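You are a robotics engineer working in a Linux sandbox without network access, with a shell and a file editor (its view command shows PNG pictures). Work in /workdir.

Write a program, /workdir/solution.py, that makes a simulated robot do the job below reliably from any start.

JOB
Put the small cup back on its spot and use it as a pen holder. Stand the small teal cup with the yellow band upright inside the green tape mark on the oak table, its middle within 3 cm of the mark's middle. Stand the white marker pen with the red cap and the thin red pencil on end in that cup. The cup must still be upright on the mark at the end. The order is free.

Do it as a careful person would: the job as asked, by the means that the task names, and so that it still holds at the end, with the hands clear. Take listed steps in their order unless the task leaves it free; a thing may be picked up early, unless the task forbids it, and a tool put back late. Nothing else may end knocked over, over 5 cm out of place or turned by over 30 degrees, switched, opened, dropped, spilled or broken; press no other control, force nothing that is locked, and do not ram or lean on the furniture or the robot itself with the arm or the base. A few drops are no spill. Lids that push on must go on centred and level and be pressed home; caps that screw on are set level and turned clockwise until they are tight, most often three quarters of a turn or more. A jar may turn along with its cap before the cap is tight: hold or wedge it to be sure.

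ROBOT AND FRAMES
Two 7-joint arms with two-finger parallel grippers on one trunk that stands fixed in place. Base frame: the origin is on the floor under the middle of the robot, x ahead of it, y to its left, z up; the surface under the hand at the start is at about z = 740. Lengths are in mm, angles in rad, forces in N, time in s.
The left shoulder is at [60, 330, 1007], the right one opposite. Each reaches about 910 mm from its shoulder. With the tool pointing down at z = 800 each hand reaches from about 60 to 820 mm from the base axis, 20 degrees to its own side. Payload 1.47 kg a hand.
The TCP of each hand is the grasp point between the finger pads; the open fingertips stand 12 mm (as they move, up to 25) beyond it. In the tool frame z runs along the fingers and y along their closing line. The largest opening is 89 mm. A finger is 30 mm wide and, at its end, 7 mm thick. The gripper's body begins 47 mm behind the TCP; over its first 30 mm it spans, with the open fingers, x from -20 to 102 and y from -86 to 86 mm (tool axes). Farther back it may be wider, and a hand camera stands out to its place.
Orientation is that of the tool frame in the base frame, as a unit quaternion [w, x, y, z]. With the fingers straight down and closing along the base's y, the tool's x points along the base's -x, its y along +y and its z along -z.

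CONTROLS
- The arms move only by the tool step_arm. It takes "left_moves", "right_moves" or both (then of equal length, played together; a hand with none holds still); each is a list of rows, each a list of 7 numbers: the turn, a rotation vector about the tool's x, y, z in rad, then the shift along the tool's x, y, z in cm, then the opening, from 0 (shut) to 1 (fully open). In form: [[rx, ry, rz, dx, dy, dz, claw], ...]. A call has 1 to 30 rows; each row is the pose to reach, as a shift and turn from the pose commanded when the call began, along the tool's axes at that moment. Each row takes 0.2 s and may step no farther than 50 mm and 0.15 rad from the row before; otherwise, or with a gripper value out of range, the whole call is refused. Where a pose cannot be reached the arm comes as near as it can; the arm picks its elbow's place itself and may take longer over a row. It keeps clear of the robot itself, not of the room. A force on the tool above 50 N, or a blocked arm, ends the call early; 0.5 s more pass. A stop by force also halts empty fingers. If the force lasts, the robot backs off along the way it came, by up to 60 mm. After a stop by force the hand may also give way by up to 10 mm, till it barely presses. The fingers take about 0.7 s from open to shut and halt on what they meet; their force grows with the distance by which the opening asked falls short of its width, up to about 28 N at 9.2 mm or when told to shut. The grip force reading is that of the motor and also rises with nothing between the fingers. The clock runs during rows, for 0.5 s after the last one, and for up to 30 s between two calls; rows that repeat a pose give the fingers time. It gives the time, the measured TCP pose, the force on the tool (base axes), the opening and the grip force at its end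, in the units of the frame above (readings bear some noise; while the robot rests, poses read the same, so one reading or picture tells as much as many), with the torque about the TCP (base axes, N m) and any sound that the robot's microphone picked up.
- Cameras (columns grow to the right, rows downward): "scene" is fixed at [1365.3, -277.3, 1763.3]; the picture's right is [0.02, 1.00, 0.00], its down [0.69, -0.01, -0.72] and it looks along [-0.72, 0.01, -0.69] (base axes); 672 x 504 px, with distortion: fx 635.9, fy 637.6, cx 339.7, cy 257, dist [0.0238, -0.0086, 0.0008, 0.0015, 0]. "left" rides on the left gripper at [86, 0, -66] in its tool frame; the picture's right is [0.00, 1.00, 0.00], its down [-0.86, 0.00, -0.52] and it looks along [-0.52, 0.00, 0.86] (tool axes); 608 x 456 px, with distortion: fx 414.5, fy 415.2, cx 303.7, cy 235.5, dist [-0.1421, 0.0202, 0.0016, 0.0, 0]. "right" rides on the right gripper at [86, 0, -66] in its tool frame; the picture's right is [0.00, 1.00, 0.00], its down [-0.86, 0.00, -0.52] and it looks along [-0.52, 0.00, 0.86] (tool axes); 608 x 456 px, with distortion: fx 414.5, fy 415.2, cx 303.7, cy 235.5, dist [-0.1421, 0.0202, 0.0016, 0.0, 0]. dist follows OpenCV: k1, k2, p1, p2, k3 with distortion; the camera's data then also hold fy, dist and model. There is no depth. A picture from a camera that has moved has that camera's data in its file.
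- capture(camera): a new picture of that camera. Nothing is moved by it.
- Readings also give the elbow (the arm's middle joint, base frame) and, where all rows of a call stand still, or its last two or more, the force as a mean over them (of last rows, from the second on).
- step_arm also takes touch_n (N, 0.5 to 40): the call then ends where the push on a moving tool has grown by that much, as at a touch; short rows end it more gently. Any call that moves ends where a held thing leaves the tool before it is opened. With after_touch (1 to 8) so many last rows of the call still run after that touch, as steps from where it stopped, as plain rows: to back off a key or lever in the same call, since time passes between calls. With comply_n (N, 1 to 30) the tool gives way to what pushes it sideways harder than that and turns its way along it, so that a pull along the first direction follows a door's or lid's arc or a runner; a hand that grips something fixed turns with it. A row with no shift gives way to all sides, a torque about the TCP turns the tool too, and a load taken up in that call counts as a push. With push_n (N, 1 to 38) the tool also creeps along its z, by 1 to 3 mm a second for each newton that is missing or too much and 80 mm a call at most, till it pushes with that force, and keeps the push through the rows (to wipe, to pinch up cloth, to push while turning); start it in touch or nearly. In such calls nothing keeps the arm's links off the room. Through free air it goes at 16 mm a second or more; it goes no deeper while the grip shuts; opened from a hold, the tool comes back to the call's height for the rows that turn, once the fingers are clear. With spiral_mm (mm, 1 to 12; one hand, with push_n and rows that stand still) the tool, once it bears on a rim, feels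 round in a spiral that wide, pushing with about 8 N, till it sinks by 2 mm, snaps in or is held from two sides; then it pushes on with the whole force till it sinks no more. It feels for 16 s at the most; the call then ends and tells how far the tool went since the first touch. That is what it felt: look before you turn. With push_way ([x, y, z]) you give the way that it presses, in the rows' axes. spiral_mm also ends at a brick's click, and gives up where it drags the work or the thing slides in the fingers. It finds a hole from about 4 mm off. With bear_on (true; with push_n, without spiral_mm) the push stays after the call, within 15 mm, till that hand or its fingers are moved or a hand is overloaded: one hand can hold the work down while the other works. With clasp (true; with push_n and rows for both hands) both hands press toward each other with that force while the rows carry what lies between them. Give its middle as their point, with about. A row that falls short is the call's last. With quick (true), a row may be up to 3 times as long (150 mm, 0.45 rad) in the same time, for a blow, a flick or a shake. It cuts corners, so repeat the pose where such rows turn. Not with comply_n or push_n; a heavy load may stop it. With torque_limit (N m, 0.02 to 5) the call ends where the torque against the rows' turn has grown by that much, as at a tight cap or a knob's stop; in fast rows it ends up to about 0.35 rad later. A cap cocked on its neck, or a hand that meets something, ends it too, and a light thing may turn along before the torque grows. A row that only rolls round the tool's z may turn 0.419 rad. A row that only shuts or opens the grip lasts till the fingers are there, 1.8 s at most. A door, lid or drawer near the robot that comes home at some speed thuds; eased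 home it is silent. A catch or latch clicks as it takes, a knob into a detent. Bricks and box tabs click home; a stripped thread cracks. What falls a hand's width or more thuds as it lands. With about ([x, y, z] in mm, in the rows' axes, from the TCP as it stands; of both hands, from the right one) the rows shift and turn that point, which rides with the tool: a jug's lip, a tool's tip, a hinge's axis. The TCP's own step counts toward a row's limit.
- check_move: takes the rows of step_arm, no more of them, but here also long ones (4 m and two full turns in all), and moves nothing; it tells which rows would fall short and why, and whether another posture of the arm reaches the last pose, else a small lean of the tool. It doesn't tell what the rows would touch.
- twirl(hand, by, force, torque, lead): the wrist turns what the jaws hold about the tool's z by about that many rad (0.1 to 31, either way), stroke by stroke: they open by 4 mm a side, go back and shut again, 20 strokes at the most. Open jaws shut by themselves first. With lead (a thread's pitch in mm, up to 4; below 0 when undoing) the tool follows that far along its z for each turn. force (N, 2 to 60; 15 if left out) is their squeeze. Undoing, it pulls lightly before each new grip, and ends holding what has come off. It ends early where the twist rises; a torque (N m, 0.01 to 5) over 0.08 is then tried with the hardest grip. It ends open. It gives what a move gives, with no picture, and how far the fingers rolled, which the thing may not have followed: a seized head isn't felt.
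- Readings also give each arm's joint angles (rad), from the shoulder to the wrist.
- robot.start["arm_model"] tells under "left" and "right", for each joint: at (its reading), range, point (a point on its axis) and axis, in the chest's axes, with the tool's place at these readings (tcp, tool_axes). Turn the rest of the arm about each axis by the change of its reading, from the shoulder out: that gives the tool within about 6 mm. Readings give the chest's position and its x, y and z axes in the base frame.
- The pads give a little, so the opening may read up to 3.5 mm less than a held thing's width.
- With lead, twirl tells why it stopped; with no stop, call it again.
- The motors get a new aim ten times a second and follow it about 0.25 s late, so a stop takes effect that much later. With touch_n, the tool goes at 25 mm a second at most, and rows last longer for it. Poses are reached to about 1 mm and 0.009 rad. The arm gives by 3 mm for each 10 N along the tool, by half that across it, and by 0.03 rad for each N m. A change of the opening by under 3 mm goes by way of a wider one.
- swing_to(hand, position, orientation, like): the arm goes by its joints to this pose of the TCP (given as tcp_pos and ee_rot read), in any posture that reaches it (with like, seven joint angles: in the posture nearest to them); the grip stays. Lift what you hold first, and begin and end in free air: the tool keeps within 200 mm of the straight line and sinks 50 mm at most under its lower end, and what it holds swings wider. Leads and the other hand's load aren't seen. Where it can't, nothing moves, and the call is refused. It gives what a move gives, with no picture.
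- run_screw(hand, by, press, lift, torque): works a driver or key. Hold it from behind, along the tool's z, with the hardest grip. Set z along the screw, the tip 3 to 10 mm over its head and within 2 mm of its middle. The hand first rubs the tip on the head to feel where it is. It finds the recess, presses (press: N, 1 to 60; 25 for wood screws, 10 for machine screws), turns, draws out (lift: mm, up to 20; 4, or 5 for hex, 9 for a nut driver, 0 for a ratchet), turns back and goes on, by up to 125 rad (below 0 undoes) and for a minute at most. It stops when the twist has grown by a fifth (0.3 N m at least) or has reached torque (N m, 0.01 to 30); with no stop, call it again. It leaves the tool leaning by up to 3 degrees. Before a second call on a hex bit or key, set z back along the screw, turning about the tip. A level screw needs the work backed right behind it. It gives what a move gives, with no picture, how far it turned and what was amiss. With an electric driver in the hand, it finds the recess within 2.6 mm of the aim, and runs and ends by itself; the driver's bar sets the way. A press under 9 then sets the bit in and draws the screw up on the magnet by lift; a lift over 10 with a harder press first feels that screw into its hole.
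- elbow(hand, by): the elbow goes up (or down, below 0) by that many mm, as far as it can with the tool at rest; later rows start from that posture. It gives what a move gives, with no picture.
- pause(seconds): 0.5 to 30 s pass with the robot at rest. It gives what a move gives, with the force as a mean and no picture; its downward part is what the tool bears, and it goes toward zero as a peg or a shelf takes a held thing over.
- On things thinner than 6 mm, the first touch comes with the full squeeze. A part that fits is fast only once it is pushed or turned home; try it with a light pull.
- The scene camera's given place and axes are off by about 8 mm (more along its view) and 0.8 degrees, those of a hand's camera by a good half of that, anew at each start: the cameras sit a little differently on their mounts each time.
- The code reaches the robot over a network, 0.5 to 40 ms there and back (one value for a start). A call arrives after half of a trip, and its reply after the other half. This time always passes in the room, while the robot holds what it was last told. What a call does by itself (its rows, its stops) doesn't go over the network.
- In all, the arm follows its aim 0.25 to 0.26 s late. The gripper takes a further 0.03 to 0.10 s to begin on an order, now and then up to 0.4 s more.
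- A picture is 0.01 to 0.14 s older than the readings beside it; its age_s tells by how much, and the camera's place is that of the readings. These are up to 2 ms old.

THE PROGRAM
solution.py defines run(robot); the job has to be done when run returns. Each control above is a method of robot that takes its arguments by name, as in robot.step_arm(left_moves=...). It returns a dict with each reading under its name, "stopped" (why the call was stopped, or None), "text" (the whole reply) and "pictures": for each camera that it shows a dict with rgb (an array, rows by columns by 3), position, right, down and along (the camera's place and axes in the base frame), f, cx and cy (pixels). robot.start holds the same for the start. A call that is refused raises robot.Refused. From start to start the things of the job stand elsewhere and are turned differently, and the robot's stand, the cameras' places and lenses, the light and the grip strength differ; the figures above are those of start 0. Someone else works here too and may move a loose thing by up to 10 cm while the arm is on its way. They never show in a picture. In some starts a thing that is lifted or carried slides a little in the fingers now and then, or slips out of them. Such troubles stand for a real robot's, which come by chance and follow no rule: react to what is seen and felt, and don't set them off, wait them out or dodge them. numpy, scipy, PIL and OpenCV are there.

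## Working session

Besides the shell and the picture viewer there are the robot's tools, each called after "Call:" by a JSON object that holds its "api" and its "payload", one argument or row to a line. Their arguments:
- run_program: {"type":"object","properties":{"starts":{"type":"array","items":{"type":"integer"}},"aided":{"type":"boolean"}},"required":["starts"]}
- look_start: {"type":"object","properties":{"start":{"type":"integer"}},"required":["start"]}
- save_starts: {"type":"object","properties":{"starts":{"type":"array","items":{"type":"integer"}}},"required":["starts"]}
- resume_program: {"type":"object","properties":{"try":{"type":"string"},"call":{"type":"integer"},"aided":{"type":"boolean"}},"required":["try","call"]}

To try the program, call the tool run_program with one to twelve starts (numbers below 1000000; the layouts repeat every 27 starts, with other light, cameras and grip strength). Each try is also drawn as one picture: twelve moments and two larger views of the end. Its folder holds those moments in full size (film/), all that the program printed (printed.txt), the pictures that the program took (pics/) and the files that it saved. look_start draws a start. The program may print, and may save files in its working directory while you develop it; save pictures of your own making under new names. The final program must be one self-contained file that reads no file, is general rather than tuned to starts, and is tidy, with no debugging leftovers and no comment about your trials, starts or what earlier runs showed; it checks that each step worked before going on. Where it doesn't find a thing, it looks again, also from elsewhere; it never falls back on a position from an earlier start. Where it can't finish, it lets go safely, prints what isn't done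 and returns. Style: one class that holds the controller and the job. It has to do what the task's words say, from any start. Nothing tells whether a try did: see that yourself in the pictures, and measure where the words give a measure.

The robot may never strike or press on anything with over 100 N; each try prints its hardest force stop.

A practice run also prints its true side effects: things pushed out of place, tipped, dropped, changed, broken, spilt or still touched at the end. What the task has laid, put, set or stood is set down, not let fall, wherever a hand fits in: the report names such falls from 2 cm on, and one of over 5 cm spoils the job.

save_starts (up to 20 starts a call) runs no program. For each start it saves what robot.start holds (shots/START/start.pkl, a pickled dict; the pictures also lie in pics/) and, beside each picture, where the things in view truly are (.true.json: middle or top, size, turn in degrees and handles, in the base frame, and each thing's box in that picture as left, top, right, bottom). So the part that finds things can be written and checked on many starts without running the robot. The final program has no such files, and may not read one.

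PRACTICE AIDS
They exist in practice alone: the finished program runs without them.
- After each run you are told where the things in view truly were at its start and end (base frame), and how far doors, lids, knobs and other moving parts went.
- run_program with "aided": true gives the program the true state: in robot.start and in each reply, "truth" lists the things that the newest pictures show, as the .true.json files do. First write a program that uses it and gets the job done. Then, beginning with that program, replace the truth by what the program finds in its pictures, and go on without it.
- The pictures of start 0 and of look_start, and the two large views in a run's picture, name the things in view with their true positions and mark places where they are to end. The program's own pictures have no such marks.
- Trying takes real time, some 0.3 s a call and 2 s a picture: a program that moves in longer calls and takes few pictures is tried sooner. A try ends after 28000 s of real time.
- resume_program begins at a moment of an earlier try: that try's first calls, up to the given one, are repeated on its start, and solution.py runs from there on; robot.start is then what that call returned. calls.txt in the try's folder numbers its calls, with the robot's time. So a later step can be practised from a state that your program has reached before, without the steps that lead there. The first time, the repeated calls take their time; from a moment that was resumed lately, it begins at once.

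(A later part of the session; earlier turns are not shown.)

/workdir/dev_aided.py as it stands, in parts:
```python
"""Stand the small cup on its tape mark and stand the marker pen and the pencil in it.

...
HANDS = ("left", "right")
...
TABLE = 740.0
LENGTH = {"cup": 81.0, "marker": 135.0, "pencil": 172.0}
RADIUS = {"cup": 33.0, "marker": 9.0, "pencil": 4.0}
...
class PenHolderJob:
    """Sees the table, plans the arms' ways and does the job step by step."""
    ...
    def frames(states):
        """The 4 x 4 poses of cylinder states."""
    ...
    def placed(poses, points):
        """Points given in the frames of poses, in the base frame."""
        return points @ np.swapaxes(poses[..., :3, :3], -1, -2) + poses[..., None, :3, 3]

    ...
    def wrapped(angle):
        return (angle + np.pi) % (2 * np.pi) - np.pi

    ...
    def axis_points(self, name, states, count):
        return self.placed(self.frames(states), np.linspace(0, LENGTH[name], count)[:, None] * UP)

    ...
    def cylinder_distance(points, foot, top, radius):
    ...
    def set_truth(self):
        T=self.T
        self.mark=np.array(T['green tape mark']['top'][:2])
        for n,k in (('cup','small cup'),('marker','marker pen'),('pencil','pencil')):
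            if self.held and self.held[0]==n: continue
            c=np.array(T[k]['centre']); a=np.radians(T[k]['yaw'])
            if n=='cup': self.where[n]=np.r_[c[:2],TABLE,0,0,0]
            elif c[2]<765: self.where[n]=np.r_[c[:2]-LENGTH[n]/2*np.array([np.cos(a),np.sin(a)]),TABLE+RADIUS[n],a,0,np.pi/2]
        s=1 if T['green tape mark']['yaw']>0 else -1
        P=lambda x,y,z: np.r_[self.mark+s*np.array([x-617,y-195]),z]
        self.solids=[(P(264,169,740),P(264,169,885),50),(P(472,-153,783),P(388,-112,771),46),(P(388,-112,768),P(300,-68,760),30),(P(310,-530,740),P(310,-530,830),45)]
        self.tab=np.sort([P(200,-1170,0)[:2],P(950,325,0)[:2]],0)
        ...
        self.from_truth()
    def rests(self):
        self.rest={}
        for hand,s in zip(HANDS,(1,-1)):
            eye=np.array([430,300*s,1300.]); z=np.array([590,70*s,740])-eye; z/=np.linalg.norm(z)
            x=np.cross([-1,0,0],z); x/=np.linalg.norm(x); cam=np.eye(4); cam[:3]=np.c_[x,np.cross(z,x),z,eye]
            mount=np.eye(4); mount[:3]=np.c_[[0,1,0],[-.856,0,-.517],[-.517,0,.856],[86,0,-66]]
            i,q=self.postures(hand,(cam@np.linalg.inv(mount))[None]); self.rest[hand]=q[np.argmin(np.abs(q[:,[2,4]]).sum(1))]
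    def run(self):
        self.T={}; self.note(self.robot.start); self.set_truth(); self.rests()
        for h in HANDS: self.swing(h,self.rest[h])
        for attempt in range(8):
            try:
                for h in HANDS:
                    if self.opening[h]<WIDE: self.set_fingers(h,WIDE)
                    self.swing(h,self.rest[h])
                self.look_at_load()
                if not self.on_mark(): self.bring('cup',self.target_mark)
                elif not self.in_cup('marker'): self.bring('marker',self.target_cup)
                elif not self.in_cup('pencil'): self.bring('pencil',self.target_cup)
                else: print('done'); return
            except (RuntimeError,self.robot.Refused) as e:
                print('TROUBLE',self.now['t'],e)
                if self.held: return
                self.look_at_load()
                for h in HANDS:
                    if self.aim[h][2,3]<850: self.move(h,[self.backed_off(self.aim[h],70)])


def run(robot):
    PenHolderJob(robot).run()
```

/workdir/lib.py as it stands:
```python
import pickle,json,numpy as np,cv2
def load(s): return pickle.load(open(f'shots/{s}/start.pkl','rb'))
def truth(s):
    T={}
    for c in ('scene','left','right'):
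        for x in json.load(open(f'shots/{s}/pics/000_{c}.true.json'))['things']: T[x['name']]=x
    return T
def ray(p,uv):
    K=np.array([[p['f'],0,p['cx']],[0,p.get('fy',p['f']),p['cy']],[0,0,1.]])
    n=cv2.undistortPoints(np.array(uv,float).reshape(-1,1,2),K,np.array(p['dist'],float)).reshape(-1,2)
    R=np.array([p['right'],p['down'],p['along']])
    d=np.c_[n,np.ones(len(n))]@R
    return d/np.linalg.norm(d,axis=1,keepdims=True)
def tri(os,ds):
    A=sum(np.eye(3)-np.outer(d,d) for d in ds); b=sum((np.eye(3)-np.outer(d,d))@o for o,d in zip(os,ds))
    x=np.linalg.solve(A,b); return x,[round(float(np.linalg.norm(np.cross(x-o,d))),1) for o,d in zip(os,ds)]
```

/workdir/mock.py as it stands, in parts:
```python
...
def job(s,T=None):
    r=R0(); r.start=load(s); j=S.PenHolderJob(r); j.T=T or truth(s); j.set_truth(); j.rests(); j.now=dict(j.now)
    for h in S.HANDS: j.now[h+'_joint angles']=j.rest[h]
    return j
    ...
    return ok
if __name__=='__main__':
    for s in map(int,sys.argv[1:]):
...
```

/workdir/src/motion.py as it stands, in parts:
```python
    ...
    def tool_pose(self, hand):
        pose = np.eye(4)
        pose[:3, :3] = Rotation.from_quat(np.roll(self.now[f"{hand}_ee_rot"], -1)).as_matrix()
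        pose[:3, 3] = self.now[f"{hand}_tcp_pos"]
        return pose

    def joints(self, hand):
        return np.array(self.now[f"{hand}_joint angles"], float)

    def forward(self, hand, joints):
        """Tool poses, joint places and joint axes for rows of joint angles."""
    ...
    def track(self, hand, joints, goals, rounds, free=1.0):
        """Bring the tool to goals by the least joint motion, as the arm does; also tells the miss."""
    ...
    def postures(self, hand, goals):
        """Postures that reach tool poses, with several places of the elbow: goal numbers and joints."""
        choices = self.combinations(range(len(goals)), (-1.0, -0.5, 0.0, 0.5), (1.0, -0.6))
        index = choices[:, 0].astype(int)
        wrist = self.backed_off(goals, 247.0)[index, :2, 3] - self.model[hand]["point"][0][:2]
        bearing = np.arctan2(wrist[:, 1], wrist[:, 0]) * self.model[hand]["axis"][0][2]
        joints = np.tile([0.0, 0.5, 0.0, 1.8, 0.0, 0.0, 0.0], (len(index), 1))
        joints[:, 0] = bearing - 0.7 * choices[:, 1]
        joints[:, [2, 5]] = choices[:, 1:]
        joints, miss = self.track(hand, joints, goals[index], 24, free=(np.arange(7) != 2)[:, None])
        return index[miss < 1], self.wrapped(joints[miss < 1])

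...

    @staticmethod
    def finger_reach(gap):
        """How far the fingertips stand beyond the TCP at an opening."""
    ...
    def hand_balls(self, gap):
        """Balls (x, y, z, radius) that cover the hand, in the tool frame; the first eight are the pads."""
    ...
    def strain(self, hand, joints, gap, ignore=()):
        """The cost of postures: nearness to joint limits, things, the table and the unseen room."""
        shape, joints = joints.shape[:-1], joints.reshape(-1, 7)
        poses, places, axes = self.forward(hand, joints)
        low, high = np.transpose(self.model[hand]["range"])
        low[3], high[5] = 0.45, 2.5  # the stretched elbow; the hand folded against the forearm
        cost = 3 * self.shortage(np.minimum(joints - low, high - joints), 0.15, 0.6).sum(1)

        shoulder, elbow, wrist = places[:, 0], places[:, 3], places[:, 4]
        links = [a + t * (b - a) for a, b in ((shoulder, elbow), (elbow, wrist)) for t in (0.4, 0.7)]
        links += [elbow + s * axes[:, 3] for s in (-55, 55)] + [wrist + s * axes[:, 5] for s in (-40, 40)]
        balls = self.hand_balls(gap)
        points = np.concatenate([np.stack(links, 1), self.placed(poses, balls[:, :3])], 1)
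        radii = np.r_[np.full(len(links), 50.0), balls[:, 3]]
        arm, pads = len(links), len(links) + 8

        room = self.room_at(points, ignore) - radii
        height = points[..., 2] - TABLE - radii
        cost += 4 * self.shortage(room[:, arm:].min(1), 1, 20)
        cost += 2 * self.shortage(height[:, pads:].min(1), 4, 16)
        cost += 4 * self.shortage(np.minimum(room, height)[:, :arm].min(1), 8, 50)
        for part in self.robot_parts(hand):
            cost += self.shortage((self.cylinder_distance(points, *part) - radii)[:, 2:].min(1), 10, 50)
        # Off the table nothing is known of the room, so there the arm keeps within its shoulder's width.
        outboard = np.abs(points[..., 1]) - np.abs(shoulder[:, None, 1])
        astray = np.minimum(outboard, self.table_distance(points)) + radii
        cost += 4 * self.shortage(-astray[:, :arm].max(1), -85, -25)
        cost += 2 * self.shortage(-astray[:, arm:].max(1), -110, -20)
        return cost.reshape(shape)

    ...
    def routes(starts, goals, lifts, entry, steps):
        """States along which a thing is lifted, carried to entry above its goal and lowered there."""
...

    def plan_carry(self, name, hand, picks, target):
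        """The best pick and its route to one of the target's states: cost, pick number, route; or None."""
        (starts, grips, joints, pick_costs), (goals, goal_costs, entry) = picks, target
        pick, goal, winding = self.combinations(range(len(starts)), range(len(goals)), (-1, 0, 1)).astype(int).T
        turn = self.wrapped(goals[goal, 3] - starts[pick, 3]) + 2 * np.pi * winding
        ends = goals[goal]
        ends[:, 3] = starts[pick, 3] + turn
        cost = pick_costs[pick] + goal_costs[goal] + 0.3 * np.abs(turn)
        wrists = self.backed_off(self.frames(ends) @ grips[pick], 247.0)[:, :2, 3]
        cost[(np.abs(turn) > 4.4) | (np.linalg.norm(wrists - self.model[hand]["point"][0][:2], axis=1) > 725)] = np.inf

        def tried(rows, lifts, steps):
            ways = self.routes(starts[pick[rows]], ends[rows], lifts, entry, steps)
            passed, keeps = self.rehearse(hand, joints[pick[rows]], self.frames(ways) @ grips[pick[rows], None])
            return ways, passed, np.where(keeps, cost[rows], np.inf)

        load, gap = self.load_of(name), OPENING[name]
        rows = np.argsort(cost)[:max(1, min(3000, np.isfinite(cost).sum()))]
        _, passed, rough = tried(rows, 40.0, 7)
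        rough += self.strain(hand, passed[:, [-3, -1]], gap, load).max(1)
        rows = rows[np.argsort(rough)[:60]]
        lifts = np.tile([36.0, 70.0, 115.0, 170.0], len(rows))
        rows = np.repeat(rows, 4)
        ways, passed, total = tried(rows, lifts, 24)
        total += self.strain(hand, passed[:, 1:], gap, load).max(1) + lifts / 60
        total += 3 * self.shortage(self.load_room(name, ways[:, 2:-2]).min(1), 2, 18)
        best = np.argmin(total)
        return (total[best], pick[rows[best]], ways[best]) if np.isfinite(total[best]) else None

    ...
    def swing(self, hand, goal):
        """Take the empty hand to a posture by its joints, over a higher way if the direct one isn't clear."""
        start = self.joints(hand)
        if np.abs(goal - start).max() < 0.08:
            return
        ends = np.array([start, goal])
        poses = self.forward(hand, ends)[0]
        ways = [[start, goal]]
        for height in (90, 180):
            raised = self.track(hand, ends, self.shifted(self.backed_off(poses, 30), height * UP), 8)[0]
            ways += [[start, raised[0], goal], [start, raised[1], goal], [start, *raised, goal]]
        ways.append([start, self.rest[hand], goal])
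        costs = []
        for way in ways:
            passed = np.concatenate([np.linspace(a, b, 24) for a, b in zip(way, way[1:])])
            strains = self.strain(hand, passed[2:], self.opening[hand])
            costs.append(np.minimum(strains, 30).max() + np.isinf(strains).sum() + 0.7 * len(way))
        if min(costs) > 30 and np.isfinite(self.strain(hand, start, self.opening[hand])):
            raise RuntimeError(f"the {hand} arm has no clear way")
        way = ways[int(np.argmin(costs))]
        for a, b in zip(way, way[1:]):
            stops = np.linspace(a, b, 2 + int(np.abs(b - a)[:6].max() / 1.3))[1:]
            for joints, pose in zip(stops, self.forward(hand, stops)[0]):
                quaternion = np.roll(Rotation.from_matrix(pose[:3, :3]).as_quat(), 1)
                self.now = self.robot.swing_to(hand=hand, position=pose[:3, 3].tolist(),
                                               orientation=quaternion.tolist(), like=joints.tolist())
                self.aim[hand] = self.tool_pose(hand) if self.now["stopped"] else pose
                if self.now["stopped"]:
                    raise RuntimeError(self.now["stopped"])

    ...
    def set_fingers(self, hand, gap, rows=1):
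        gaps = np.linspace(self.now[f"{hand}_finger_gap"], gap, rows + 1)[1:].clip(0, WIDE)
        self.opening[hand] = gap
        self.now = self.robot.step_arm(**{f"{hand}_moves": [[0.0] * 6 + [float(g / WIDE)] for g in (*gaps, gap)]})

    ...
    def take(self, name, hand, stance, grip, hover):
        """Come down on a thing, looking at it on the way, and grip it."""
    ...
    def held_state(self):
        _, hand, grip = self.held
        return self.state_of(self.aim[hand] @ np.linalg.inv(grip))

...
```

```bash
cd /workdir; python - <<'E'
s=open('src/motion.py').read()
a=s.index('    @staticmethod\n    def routes'); b=s.index('    def plan_carry')
s=s[:a]+'''    def routes(self, name, starts, goals, lifts, entry, steps):
        """States along which a thing is lifted, carried low, turned, raised to entry above its goal and lowered."""
        share = np.linspace(0, 1, steps)
        early, late = np.minimum(share / 0.7, 1), np.clip((share - 0.35) / 0.65, 0, 1)
        way = starts[:, None] + np.stack([share, share, share, early, early, late], 1) * (goals - starts)[:, None]
        held_at = 0.8 * LENGTH[name] * self.frames(way)[..., :2, 2]
        way[..., :2] += held_at[:, :1] + share[:, None] * (held_at[:, -1:] - held_at[:, :1]) - held_at
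        first = np.maximum(starts[:, 2], TABLE + lifts)
        last = np.maximum(goals[:, 2] + entry, TABLE + lifts)
        way[..., 2] = first[:, None] + np.minimum(late / 0.6, 1) * (last - first)[:, None]
        return np.concatenate([starts[:, None], way, (way[:, -1:] + goals[:, None]) / 2, goals[:, None]], 1)

'''+s[b:]
s=s.replace("self.routes(starts[","self.routes(name, starts[")
s=s.replace('''        outboard = np.abs(points[..., 1]) - np.abs(shoulder[:, None, 1])
''','''        outboard = np.minimum(np.abs(points[..., 1]) - np.abs(shoulder[:, None, 1]),
                              np.linalg.norm((points - shoulder[:, None])[..., :2], axis=2) - 85)
''')
s=s.replace("self.rest[hand]","REST")
s=s.replace('''        return index[miss < 1], self.wrapped(joints[miss < 1])''','''        index, joints = index[miss < 1], self.wrapped(joints[miss < 1])
        distinct = np.unique(np.c_[index, joints.round(1)], axis=0, return_index=True)[1]
        return index[distinct], joints[distinct]''')
open('src/motion.py','w').write(s)
s=open('src/head.py').read()
s=s.replace("UP = np","REST = np.array([0.0, -0.45, 0.0, 2.15, 0.35, 0.7, 0.1])\nUP = np")
open('src/head.py','w').write(s)
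s=open('src/aided.py').read()
a=s.index('    def rests'); b=s.index('    def run(self)')
s=s[:a]+"    def rests(self): self.rest={h:REST for h in HANDS}\n"+s[b:]
open('src/aided.py','w').write(s)
E
cat src/head.py src/motion.py src/aided.py > dev_aided.py
cat > flow.py <<'E'
"""Kinematic stand-in for the robot: checks whole motion flows and the room to the pole."""
from mock import *
class Fake:
    class Refused(Exception): pass
    def __init__(s,start,T=None):
        s.start=load(start); s.T=T or truth(start); s.start['truth']=list(s.T.values())
        s.j=S.PenHolderJob(s); s.q={h:s.j.joints(h) for h in S.HANDS}; s.gap={h:89 for h in S.HANDS}; s.t=0; s.pole=1e9; s.lim=9; s.dev=0; s.sink=0
        m=s.T['green tape mark']; k=1 if m['yaw']>0 else -1; s.P=np.array(m['top'][:2])+k*np.array([380,45])
    def watch(s,h,qs):
        j=s.j; poses,pl,ax=j.forward(h,qs); sh,el,wr=pl[:,0],pl[:,3],pl[:,4]
        L=[a+t*(b-a) for a,b in((sh,el),(el,wr)) for t in (.2,.4,.6,.8)]+[el+k*ax[:,3] for k in(-55,55)]+[sh+.7*(el-sh)-40*ax[:,3]]+[wr+k*ax[:,5] for k in(-40,40)]
        B=j.hand_balls(s.gap[h]); pts=np.concatenate([np.stack(L,1),j.placed(poses,B[:,:3])],1); r=np.r_[np.full(len(L),50),B[:,3]]
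        s.pole=min(s.pole,(j.cylinder_distance(pts,np.r_[s.P,0],np.r_[s.P,1205],11)-r).min())
        lo,hi=np.transpose(j.model[h]['range']); s.lim=min(s.lim,np.minimum(qs-lo,hi-qs)[3:].min(initial=9))
        return poses
    def reply(s,stopped=None):
        r={'stopped':stopped,'t':round(s.t,1)}
        for h in S.HANDS:
            p=s.j.forward(h,s.q[h][None])[0][0]
            r[h+'_tcp_pos']=p[:3,3]; r[h+'_ee_rot']=np.roll(Rot.from_matrix(p[:3,:3]).as_quat(),1); r[h+'_joint angles']=s.q[h]; r[h+'_finger_gap']=s.gap[h]; r[h+'_ft_force']=[0,0,0]
        return r
    def capture(s,camera): return {'truth':list(s.T.values())}
    def swing_to(s,hand,position,orientation,like):
        p=s.watch(hand,np.linspace(s.q[hand],like,20))[:,:3,3]; d=p[-1]-p[0]
        u=np.clip((p-p[0])@d/(d@d+1e-9),0,1); s.dev=max(s.dev,np.linalg.norm(p-p[0]-u[:,None]*d,axis=1).max()); s.sink=max(s.sink,min(p[0,2],p[-1,2])-p[:,2].min())
        s.t+=np.abs(s.q[hand]-like).max()/.85+.7; s.q[hand]=np.array(like); return s.reply()
    def step_arm(s,touch_n=None,**k):
        j=s.j
        for key,rows in k.items():
            h=key[:-6]; p0=j.forward(h,s.q[h][None])[0][0]; qs=[]
            for row in rows:
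                d=np.eye(4); d[:3,:3]=Rot.from_rotvec(row[:3]).as_matrix(); d[:3,3]=np.array(row[3:6])*10
                s.q[h]=j.track(h,s.q[h][None],(p0@d)[None],3)[0][0]; qs.append(s.q[h]); s.t+=.2
            s.watch(h,np.array(qs)); s.gap[h]=rows[-1][6]*89; s.t+=.5
            N={'cup':'small cup','marker':'marker pen','pencil':'pencil'}
            if s.gap[h]<1:
                n=j.held[0] if j.held else s.taking; s.gap[h]=2*S.RADIUS[n]
            if j.held:
                st=j.held_state(); x=s.T[N[j.held[0]]]; x['centre']=j.axis_points(j.held[0],st,3)[1]; x['yaw']=np.degrees(st[3])
        return s.reply()
def flow(start,T=None):
    f=Fake(start,T); t=time.time(); take=f.j.take; seq=[]
    def tk(name,hand,*a): f.taking=name; seq.append(name[0]+hand[0].upper()); return take(name,hand,*a)
    f.j.take=tk
    import io,contextlib; o=io.StringIO()
    with contextlib.redirect_stdout(o): f.j.run()
    out=[l for l in o.getvalue().splitlines() if not l.startswith('lowered')]
    print(start,' '.join(seq),'t',round(f.t),'pole',round(f.pole),'lim',round(f.lim,2),'dev',round(f.dev),'sink',round(f.sink),'cpu',round(time.time()-t),out[:2],flush=True)
    return f,out
if __name__=='__main__':
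    j=job(0); p=j.forward('left',S.REST[None])[0][0]; print(p,p@[86,0,-66,1],p@[-.517,0,.856,0])
    for s in map(int,sys.argv[1:]): flow(s)
E
export OMP_NUM_THREADS=1; python flow.py $(seq 0 30) 34
```

```text
[[   0.72    0.12    0.68  553.09]
 [   0.35   -0.91   -0.22  295.32]
 [   0.59    0.4    -0.7  1201.85]
 [   0.      0.      0.      1.  ]] [ 570.38  340.4  1298.91    1.  ] [ 0.21 -0.37 -0.9   0.  ]
0 cR mR pR t 103 pole 66 lim 0.26 dev 93 sink 27 cpu 4 ['done']
1 cR t 31 pole 57 lim 0.89 dev 30 sink 0 cpu 2 ['TROUBLE 31.2 the right arm has no clear way', 'TROUBLE 31.2 the right arm has no clear way']
2 cL t 30 pole 292 lim 0.7 dev 49 sink 0 cpu 2 ['TROUBLE 30.2 the left arm has no clear way', 'TROUBLE 30.2 the left arm has no clear way']Traceback (most recent call last):
  File "/workdir/dev_aided.py", line 586, in run
    self.swing(h,self.rest[h])
    ~~~~~~~~~~^^^^^^^^^^^^^^^^
  File "/workdir/dev_aided.py", line 401, in swing
    raise RuntimeError(f"the {hand} arm has no clear way")
RuntimeError: the right arm has no clear way

During handling of the above exception, another exception occurred:

Traceback (most recent call last):
  File "/workdir/flow.py", line 52, in <module>
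    for s in map(int,sys.argv[1:]): flow(s)
                                    ~~~~^^^
  File "/workdir/flow.py", line 46, in flow
    with contextlib.redirect_stdout(o): f.j.run()
                                        ~~~~~~~^^
  File "/workdir/dev_aided.py", line 597, in run
    if self.aim[h][2,3]<850: self.move(h,[self.backed_off(self.aim[h],70)])
                             ~~~~~~~~~^^^^^^^^^^^^^^^^^^^^^^^^^^^^^^^^^^^^^
  File "/workdir/dev_aided.py", line 438, in move
    raise RuntimeError(self.now["stopped"] or f"the {hand} hand fell short of its way")
RuntimeError: the right hand fell short of its way
```

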